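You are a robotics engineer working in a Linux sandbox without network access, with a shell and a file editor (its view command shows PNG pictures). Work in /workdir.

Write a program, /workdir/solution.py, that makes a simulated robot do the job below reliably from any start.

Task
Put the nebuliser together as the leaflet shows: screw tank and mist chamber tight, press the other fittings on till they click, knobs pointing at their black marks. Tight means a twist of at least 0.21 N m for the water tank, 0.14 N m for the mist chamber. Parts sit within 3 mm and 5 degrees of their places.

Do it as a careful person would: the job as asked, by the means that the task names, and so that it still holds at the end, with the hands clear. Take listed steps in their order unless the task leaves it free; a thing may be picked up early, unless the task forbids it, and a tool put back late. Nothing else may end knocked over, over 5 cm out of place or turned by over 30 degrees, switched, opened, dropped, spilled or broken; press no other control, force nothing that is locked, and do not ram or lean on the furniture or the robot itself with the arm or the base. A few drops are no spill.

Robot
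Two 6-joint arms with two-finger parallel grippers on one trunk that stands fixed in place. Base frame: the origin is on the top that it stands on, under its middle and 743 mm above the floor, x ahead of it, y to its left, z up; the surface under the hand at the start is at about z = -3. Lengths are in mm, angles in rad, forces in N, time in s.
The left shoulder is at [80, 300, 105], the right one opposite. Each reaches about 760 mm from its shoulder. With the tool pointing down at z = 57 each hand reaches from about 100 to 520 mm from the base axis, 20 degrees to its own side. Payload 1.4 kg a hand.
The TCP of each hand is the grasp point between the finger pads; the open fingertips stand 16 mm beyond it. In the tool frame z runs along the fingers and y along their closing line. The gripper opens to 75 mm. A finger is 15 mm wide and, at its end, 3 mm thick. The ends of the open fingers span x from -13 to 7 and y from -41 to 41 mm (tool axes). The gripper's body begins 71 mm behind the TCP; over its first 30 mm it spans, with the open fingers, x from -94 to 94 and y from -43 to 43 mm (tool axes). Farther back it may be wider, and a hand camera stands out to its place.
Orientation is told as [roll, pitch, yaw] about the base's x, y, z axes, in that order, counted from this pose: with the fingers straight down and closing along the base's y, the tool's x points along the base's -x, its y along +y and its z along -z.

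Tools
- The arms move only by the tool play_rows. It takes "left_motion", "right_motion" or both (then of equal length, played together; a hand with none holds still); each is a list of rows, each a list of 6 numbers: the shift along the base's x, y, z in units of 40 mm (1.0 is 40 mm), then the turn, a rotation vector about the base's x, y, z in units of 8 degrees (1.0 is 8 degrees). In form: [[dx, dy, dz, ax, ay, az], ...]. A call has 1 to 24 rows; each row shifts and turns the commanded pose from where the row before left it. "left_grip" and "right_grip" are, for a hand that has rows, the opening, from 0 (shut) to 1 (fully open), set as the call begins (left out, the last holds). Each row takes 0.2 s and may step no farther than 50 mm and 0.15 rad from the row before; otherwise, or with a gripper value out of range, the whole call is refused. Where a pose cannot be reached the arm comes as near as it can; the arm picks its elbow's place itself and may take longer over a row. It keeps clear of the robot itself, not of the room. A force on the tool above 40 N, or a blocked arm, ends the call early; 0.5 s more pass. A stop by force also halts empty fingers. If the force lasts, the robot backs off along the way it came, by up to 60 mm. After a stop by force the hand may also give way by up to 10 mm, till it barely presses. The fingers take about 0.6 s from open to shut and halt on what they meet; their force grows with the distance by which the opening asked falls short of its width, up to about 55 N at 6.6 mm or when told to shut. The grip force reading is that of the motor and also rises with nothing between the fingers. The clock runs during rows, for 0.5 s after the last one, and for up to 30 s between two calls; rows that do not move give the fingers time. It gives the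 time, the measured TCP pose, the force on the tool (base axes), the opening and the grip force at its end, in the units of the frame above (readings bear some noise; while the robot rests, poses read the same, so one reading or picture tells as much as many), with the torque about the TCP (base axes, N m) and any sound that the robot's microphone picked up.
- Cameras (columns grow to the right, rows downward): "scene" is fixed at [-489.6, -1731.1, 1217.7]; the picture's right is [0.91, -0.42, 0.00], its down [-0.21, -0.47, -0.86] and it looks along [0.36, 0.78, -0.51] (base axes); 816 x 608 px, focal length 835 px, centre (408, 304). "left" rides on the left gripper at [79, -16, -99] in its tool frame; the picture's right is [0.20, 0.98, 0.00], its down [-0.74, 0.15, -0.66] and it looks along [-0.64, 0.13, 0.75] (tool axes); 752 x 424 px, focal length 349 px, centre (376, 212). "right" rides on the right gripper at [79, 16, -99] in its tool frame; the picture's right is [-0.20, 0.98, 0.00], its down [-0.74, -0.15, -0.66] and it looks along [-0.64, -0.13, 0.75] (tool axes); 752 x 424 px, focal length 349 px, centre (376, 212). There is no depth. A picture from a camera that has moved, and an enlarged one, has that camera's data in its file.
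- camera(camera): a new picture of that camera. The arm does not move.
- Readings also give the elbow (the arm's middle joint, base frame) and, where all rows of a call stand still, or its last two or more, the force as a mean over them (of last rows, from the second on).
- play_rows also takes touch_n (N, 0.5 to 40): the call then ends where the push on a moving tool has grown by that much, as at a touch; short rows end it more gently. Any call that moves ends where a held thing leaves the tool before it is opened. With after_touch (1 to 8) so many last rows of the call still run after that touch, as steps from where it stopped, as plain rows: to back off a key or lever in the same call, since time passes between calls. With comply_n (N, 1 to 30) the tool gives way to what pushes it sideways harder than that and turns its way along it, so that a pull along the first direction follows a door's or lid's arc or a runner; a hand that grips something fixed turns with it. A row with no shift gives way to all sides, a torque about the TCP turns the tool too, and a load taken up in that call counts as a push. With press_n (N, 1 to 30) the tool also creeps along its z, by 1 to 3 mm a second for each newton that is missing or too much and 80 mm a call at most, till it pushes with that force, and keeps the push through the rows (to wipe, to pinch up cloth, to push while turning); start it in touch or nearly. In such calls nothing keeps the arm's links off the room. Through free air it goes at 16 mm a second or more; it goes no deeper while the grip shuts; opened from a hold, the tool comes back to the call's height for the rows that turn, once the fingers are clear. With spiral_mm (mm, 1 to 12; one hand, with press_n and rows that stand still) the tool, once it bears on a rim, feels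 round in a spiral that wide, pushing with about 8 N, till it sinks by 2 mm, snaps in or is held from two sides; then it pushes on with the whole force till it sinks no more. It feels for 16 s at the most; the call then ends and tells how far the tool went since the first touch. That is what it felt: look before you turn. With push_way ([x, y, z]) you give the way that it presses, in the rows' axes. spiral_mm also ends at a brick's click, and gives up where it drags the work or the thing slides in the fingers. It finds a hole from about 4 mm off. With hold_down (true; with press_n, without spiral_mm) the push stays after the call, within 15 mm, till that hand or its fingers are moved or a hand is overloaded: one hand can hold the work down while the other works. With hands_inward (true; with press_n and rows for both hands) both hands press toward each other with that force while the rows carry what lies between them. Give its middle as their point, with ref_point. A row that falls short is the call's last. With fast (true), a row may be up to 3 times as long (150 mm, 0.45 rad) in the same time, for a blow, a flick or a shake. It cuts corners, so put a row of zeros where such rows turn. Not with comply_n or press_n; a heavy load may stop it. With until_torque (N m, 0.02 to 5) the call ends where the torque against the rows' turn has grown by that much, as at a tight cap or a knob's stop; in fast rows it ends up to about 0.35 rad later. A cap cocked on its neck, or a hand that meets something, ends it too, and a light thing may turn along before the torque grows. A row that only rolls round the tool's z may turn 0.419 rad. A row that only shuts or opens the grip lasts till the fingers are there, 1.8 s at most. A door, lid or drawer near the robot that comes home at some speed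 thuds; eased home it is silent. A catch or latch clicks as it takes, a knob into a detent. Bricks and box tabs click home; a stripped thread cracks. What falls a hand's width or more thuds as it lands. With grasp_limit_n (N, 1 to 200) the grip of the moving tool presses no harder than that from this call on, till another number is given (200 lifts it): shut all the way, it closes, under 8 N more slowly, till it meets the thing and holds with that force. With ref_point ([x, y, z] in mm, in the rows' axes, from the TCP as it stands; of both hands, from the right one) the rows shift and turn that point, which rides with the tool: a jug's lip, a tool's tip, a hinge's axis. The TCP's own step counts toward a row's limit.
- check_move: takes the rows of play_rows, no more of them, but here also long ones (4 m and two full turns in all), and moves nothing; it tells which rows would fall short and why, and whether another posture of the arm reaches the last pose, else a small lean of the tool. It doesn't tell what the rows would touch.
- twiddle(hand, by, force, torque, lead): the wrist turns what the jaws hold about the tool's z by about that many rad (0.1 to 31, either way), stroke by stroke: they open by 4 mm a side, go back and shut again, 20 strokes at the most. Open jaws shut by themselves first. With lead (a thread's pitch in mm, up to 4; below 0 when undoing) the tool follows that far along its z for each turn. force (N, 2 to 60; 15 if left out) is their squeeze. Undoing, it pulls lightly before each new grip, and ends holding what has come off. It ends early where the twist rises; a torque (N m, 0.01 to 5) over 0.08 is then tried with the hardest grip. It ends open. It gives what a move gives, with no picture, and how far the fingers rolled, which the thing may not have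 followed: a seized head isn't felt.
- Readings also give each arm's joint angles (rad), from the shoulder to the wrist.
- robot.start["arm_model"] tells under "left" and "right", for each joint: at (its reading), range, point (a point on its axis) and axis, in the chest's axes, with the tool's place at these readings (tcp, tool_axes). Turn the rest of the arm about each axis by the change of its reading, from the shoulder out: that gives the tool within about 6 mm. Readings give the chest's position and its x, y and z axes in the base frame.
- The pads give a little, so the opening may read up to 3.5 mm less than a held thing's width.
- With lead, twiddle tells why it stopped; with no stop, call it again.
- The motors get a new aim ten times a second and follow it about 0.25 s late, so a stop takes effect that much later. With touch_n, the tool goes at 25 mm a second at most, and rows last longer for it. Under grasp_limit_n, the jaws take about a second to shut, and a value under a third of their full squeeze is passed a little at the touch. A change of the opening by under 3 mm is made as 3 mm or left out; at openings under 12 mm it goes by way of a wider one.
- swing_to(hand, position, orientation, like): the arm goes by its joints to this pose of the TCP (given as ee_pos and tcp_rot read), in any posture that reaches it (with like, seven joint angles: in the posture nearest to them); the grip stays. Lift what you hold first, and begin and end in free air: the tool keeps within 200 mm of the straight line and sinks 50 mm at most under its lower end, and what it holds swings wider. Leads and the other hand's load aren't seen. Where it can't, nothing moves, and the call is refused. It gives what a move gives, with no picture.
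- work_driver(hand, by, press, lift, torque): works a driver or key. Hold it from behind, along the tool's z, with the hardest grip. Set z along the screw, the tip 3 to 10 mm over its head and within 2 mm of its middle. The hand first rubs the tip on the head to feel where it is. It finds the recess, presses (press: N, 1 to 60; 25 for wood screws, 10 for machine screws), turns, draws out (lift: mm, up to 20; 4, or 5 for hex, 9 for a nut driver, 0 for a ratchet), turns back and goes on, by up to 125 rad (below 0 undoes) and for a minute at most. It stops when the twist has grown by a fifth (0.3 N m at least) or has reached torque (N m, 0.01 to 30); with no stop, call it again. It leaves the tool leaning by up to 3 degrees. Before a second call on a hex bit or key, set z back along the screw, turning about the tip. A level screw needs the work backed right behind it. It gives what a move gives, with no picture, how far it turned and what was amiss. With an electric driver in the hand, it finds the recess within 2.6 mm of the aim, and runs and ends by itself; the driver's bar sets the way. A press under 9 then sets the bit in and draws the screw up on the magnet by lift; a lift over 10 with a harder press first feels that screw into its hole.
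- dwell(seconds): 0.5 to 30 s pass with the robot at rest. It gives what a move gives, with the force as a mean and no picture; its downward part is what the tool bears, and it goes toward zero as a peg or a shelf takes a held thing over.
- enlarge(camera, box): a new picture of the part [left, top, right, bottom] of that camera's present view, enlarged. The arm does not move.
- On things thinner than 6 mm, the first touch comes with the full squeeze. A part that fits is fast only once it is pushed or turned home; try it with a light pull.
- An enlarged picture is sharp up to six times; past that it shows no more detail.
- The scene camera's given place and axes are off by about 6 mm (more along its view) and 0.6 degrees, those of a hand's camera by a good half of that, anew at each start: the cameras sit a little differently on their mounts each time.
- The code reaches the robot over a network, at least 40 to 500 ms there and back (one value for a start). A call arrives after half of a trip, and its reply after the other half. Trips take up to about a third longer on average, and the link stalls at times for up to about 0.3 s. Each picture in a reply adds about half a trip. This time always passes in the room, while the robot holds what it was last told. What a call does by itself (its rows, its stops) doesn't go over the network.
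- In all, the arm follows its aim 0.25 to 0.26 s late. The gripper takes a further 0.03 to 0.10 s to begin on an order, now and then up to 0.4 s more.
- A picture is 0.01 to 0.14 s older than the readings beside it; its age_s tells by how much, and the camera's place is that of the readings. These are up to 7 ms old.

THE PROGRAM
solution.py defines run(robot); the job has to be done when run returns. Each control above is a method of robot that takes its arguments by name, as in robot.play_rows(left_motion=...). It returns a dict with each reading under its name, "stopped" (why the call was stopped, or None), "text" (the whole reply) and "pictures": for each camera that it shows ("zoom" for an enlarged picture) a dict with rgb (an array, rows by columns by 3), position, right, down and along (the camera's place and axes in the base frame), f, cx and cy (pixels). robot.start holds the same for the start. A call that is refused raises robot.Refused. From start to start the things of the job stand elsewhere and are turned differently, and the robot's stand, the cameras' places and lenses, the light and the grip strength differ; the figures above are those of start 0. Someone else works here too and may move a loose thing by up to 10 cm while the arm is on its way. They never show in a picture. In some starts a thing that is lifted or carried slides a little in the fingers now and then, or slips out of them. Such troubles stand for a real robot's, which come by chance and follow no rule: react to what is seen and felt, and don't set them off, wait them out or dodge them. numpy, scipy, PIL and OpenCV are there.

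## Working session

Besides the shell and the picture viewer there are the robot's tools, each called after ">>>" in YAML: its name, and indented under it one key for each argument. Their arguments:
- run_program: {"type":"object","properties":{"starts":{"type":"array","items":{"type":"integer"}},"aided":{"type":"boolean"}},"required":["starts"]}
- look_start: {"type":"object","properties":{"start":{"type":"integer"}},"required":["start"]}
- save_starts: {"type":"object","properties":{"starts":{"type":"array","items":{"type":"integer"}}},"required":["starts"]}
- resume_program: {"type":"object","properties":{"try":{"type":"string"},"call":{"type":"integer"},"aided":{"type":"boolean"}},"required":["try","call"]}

Start 0 reads:
time_s: 0.0
left_ee_pos: [396.4, 294.9, 115.1]
left_tcp_rot: [-0.007, 0.016, 0.002]
left_force: [-0.7, -0.9, -0.8]
left_torque: [-0.03, 0.01, 0.02]
left_gripper_width: 75.0
left_grasp_force: 0.0
left_joint angles: [0.009, 0.438, 0.0, 1.332, 1.388, 1.564, 0.01]
left_elbow: [192.0, 298.9, 343.9]
right_ee_pos: [398.0, -294.4, 120.1]
right_tcp_rot: [0.014, 0.026, 0.007]
right_force: [0.5, -0.3, -0.8]
right_torque: [0.0, 0.0, -0.01]
right_gripper_width: 75.0
right_grasp_force: 0.1
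right_joint angles: [0.009, 0.457, 0.0, 1.286, 1.424, 1.557, 0.002]
right_elbow: [196.0, -298.9, 342.0]
chest position: [0.1, 0.2, 104.9]
chest axes: [[1.0, 0.0, 0.0], [0.0, 1.0, 0.0], [0.0, 0.0, 1.0]]
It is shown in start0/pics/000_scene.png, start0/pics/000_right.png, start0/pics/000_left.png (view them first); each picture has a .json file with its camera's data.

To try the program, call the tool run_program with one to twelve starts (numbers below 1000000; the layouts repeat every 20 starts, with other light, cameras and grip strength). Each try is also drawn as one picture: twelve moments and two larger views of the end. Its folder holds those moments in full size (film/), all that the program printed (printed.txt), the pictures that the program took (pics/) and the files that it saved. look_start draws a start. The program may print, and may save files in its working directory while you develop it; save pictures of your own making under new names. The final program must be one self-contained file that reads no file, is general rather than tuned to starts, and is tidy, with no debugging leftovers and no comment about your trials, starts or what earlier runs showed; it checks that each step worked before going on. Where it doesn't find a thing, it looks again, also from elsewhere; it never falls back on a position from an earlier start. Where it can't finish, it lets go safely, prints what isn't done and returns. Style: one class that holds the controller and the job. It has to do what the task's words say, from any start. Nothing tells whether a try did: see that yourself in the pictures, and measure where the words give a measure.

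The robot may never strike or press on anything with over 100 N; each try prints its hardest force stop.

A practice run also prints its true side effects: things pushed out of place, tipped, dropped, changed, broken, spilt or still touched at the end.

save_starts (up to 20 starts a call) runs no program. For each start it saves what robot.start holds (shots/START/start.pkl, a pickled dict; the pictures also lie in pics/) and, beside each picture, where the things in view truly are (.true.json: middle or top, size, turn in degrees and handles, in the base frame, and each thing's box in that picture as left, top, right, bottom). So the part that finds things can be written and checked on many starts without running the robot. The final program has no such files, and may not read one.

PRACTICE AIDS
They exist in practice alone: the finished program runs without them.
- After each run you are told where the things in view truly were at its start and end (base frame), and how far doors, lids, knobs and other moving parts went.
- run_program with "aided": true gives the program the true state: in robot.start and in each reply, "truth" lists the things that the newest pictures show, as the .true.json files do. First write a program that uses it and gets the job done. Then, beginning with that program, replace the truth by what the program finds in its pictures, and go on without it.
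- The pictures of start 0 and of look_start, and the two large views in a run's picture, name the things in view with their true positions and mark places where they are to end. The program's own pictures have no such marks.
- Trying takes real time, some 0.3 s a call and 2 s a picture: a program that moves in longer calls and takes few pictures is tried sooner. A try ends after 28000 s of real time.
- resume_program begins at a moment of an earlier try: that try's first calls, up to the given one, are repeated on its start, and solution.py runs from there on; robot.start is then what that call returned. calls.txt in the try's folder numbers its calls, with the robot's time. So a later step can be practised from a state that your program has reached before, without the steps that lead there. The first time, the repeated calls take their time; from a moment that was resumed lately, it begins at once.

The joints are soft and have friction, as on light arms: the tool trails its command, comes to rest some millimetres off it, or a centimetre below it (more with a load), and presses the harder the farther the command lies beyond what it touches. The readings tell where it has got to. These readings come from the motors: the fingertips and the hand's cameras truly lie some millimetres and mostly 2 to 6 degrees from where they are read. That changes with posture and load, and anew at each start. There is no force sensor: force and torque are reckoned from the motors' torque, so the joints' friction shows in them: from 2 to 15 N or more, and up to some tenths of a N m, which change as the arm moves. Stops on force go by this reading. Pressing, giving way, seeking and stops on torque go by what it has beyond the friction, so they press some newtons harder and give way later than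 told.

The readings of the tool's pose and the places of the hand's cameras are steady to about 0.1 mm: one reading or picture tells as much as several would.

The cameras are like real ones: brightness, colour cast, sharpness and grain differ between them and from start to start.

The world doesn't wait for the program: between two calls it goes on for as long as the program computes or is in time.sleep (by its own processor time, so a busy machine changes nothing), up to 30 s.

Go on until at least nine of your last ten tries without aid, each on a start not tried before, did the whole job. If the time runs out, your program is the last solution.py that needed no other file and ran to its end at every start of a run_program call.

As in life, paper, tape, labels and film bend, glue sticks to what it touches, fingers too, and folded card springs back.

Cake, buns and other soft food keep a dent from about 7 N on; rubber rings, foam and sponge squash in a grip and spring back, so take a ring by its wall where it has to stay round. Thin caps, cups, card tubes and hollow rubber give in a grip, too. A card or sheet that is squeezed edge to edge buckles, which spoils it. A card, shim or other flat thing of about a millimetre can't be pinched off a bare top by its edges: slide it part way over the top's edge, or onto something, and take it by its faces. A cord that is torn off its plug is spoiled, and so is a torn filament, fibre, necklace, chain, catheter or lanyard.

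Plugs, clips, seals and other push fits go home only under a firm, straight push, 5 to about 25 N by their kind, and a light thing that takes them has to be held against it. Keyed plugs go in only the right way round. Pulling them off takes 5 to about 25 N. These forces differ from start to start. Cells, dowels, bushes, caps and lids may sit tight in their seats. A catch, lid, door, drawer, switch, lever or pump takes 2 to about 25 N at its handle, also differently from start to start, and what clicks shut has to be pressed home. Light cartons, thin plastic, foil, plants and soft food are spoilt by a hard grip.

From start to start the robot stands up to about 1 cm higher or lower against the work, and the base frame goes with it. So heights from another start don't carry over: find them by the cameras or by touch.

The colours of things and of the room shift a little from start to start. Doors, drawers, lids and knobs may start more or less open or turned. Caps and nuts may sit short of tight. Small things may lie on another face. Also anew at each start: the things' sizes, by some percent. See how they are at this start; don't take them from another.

```bash
cd /workdir && ls -laR . | head -50 && cat start0/pics/*.json
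```

```text
.:
total 16
drwxr-xr-x  4 agent agent 4096 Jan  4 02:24 .
drwxr-xr-x 22 root  root  4096 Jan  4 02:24 ..
drwxr-xr-x  2 agent agent 4096 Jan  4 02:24 pics
drwxr-xr-x  3 agent agent 4096 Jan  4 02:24 start0

./pics:
total 8
drwxr-xr-x 2 agent agent 4096 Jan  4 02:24 .
drwxr-xr-x 4 agent agent 4096 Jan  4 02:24 ..

./start0:
total 12
drwxr-xr-x 3 agent agent 4096 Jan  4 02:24 .
drwxr-xr-x 4 agent agent 4096 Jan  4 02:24 ..
drwxr-xr-x 2 agent agent 4096 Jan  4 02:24 pics

./start0/pics:
total 1464
drwxr-xr-x 2 agent agent   4096 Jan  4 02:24 .
drwxr-xr-x 3 agent agent   4096 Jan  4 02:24 ..
-rw-r--r-- 1 agent agent    196 Jan  1  1970 000_left.json
-rw-r--r-- 1 agent agent 313944 Jan  1  1970 000_left.png
-rw-r--r-- 1 agent agent    196 Jan  1  1970 000_right.json
-rw-r--r-- 1 agent agent 400622 Jan  1  1970 000_right.png
-rw-r--r-- 1 agent agent    199 Jan  1  1970 000_scene.json
-rw-r--r-- 1 agent agent 761631 Jan  1  1970 000_scene.png
{"position": [319.3, 278.1, 214.8], "right": [-0.2049, 0.9788, -0.0036], "down": [0.7481, 0.1589, 0.6442], "along": [0.6312, 0.1293, -0.7649], "f": 349.2, "cx": 376.0, "cy": 212.0, "age_s": 0.027}{"position": [320.8, -279.5, 221.6], "right": [0.1957, 0.9806, 0.0089], "down": [0.7559, -0.1567, 0.6356], "along": [0.6247, -0.1176, -0.772], "f": 349.2, "cx": 376.0, "cy": 212.0, "age_s": 0.033}{"position": [-489.6, -1731.1, 1217.7], "right": [0.9094, -0.4159, 0.0], "down": [-0.2128, -0.4653, -0.8592], "along": [0.3573, 0.7814, -0.5116], "f": 835.2, "cx": 408.0, "cy": 304.0, "age_s": 0.044}
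```

View /workdir/start0/pics/000_scene.png

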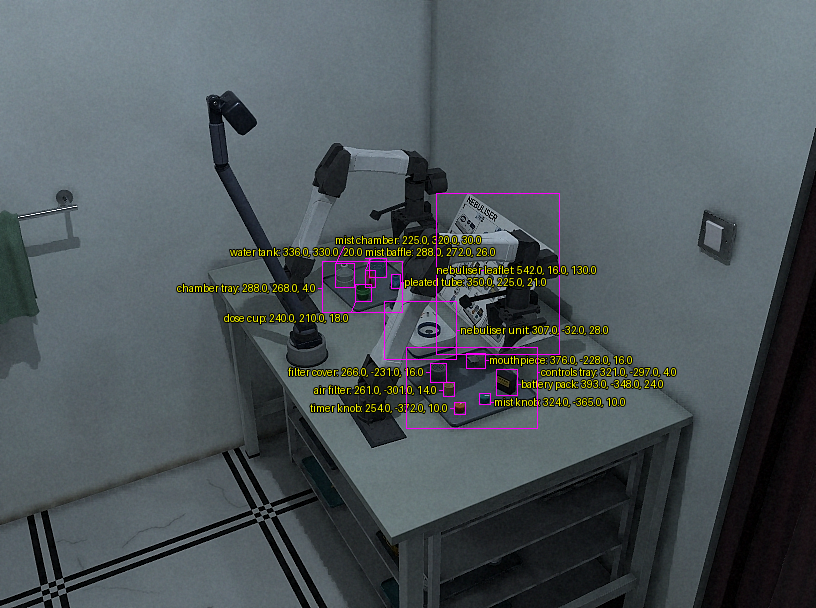

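View /workdir/start0/pics/000_right.png

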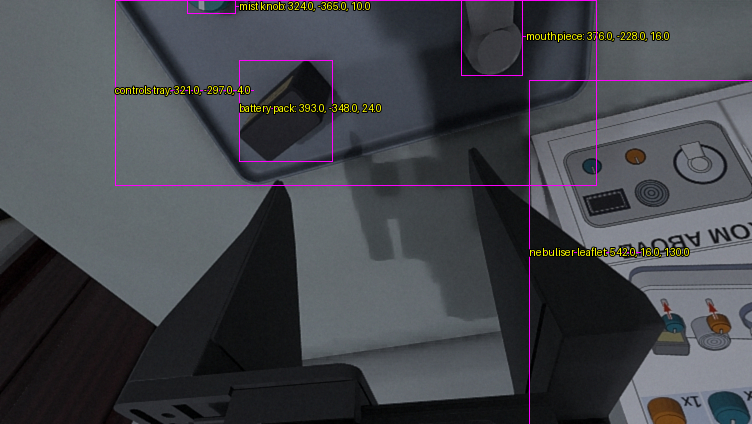

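View /workdir/start0/pics/000_left.png

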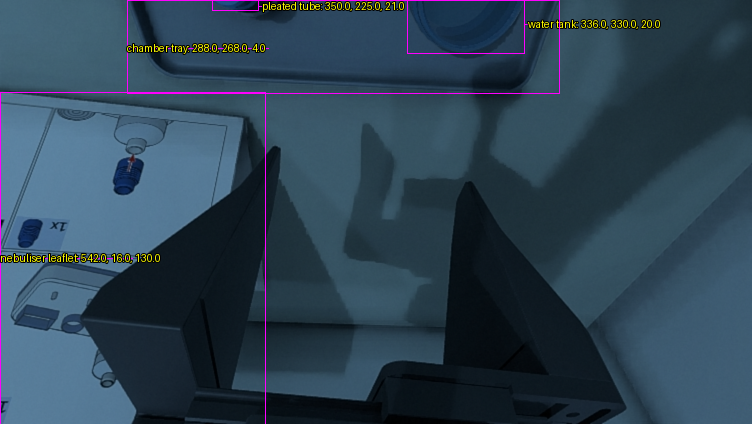

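>>> save_starts:
  starts: [0,1,2,3,4,5,6,7,8,9,10,11,12,13,14,15,16,17,18,19]

```text
shots/0: start.pkl, pics/000_scene.true.json, pics/000_right.true.json, pics/000_left.true.json
shots/1: start.pkl, pics/000_scene.true.json, pics/000_right.true.json, pics/000_left.true.json
shots/2: start.pkl, pics/000_scene.true.json, pics/000_right.true.json, pics/000_left.true.json
shots/3: start.pkl, pics/000_scene.true.json, pics/000_right.true.json, pics/000_left.true.json
shots/4: start.pkl, pics/000_scene.true.json, pics/000_right.true.json, pics/000_left.true.json
shots/5: start.pkl, pics/000_scene.true.json, pics/000_right.true.json, pics/000_left.true.json
shots/6: start.pkl, pics/000_scene.true.json, pics/000_right.true.json, pics/000_left.true.json
shots/7: start.pkl, pics/000_scene.true.json, pics/000_right.true.json, pics/000_left.true.json
shots/8: start.pkl, pics/000_scene.true.json, pics/000_right.true.json, pics/000_left.true.json
shots/9: start.pkl, pics/000_scene.true.json, pics/000_right.true.json, pics/000_left.true.json
shots/10: start.pkl, pics/000_scene.true.json, pics/000_right.true.json, pics/000_left.true.json
shots/11: start.pkl, pics/000_scene.true.json, pics/000_right.true.json, pics/000_left.true.json
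shots/12: start.pkl, pics/000_scene.true.json, pics/000_right.true.json, pics/000_left.true.json
shots/13: start.pkl, pics/000_scene.true.json, pics/000_right.true.json, pics/000_left.true.json
shots/14: start.pkl, pics/000_scene.true.json, pics/000_right.true.json, pics/000_left.true.json
shots/15: start.pkl, pics/000_scene.true.json, pics/000_right.true.json, pics/000_left.true.json
shots/16: start.pkl, pics/000_scene.true.json, pics/000_right.true.json, pics/000_left.true.json
shots/17: start.pkl, pics/000_scene.true.json, pics/000_right.true.json, pics/000_left.true.json
shots/18: start.pkl, pics/000_scene.true.json, pics/000_right.true.json, pics/000_left.true.json
shots/19: start.pkl, pics/000_scene.true.json, pics/000_right.true.json, pics/000_left.true.json
```

```bash
cd /workdir && ls -R shots | head -30; cat shots/0/pics/*scene.true.json; nproc; free -g; python3 -c "import sys,cv2,scipy,numpy;print(sys.version,cv2.__version__,scipy.__version__,numpy.__version__)"; pip list 2>/dev/null; which gcc g++ cc clang
```

```text
shots:
0
1
10
11
12
13
14
15
16
17
18
19
2
3
4
5
6
7
8
9

shots/0:
pics
start.pkl

shots/0/pics:
000_left.json
000_left.png
000_left.true.json
{"time_s": 0.0, "things": [{"name": "nebuliser unit", "centre": [307.0, -32.0, 28.0], "size": [213.0, 126.0, 63.0], "yaw": 91.0, "tilt": 0, "foot_top_z": [-3.0, 60.0], "box": [384, 301, 456, 359]}, {"name": "dose cup", "centre": [240.0, 210.0, 18.0], "size": [48.0, 48.0, 35.0], "yaw": -82.0, "tilt": 0, "foot_top_z": [1.0, 36.0], "box": [355, 284, 371, 301]}, {"name": "mist baffle", "centre": [288.0, 272.0, 26.0], "size": [28.0, 28.0, 50.0], "yaw": -82.0, "tilt": 0, "foot_top_z": [1.0, 51.0], "box": [365, 270, 375, 287]}, {"name": "air filter", "centre": [261.0, -301.0, 14.0], "size": [26.0, 26.0, 26.0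], "yaw": -86.0, "tilt": 0, "foot_top_z": [1.0, 27.0], "box": [443, 382, 454, 396]}, {"name": "water tank", "centre": [336.0, 330.0, 20.0], "size": [52.0, 52.0, 39.0], "yaw": -82.0, "tilt": 0, "foot_top_z": [1.0, 40.0], "box": [369, 258, 386, 277]}, {"name": "mist chamber", "centre": [225.0, 320.0, 30.0], "size": [55.0, 55.0, 59.0], "yaw": -82.0, "tilt": 0, "foot_top_z": [1.0, 60.0], "box": [335, 263, 354, 287]}, {"name": "pleated tube", "centre": [350.0, 225.0, 21.0], "size": [27.0, 27.0, 42.0], "yaw": -82.0, "tilt": 0, "foot_top_z": [1.0, 42.0], "box": [391, 274, 400, 288]}, {"name": "mouthpiece", "centre": [376.0, -228.0, 16.0], "size": [27.0, 47.0, 30.0], "yaw": -86.0, "tilt": 0, "foot_top_z": [1.0, 31.0], "box": [466, 353, 485, 368]}, {"name": "filter cover", "centre": [266.0, -231.0, 16.0], "size": [41.0, 41.0, 30.0], "yaw": -86.0, "tilt": 0, "foot_top_z": [1.0, 31.0], "box": [430, 363, 446, 382]}, {"name": "battery pack", "centre": [393.0, -348.0, 24.0], "size": [46.0, 24.0, 46.0], "yaw": -66.0, "tilt": 0, "foot_top_z": [1.0, 48.0], "box": [496, 369, 517, 395]}, {"name": "timer knob", "centre": [254.0, -372.0, 10.0], "size": [26.0, 26.0, 17.0], "yaw": -61.0, "tilt": 0, "foot_top_z": [1.0, 18.0], "box": [454, 402, 465, 414]}, {"name": "mist knob", "centre": [324.0, -365.0, 10.0], "size": [26.0, 26.0, 17.0], "yaw": -121.0, "tilt": 0, "foot_top_z": [1.0, 18.0], "box": [479, 393, 490, 404]}, {"name": "controls tray", "centre": [321.0, -297.0, 4.0], "size": [241.0, 241.0, 14.0], "yaw": -86.0, "tilt": 0, "foot_top_z": [-3.0, 11.0], "box": [406, 347, 537, 428]}, {"name": "chamber tray", "centre": [288.0, 268.0, 4.0], "size": [222.0, 222.0, 15.0], "yaw": -82.0, "tilt": 0, "foot_top_z": [-3.0, 12.0], "box": [322, 261, 402, 312]}, {"name": "nebuliser leaflet", "centre": [542.0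, 16.0, 130.0], "size": [420.0, 193.0, 265.0], "yaw": -87.0, "tilt": 0, "foot_top_z": [-3.0, 262.0], "box": [436, 193, 559, 354]}]}2
               total        used        free      shared  buff/cache   available
Mem:               3           0           3           0           0           3
Swap:              0           0           0
3.13.15 (main, Aug  5 2026, 12:25:43) [GCC 15.3.0] 4.12.0 1.16.1 2.3.5which: no gcc in (/usr/local/sbin:/usr/local/bin:/usr/sbin:/usr/bin:/sbin:/bin)
which: no g++ in (/usr/local/sbin:/usr/local/bin:/usr/sbin:/usr/bin:/sbin:/bin)
which: no cc in (/usr/local/sbin:/usr/local/bin:/usr/sbin:/usr/bin:/sbin:/bin)
which: no clang in (/usr/local/sbin:/usr/local/bin:/usr/sbin:/usr/bin:/sbin:/bin)
```

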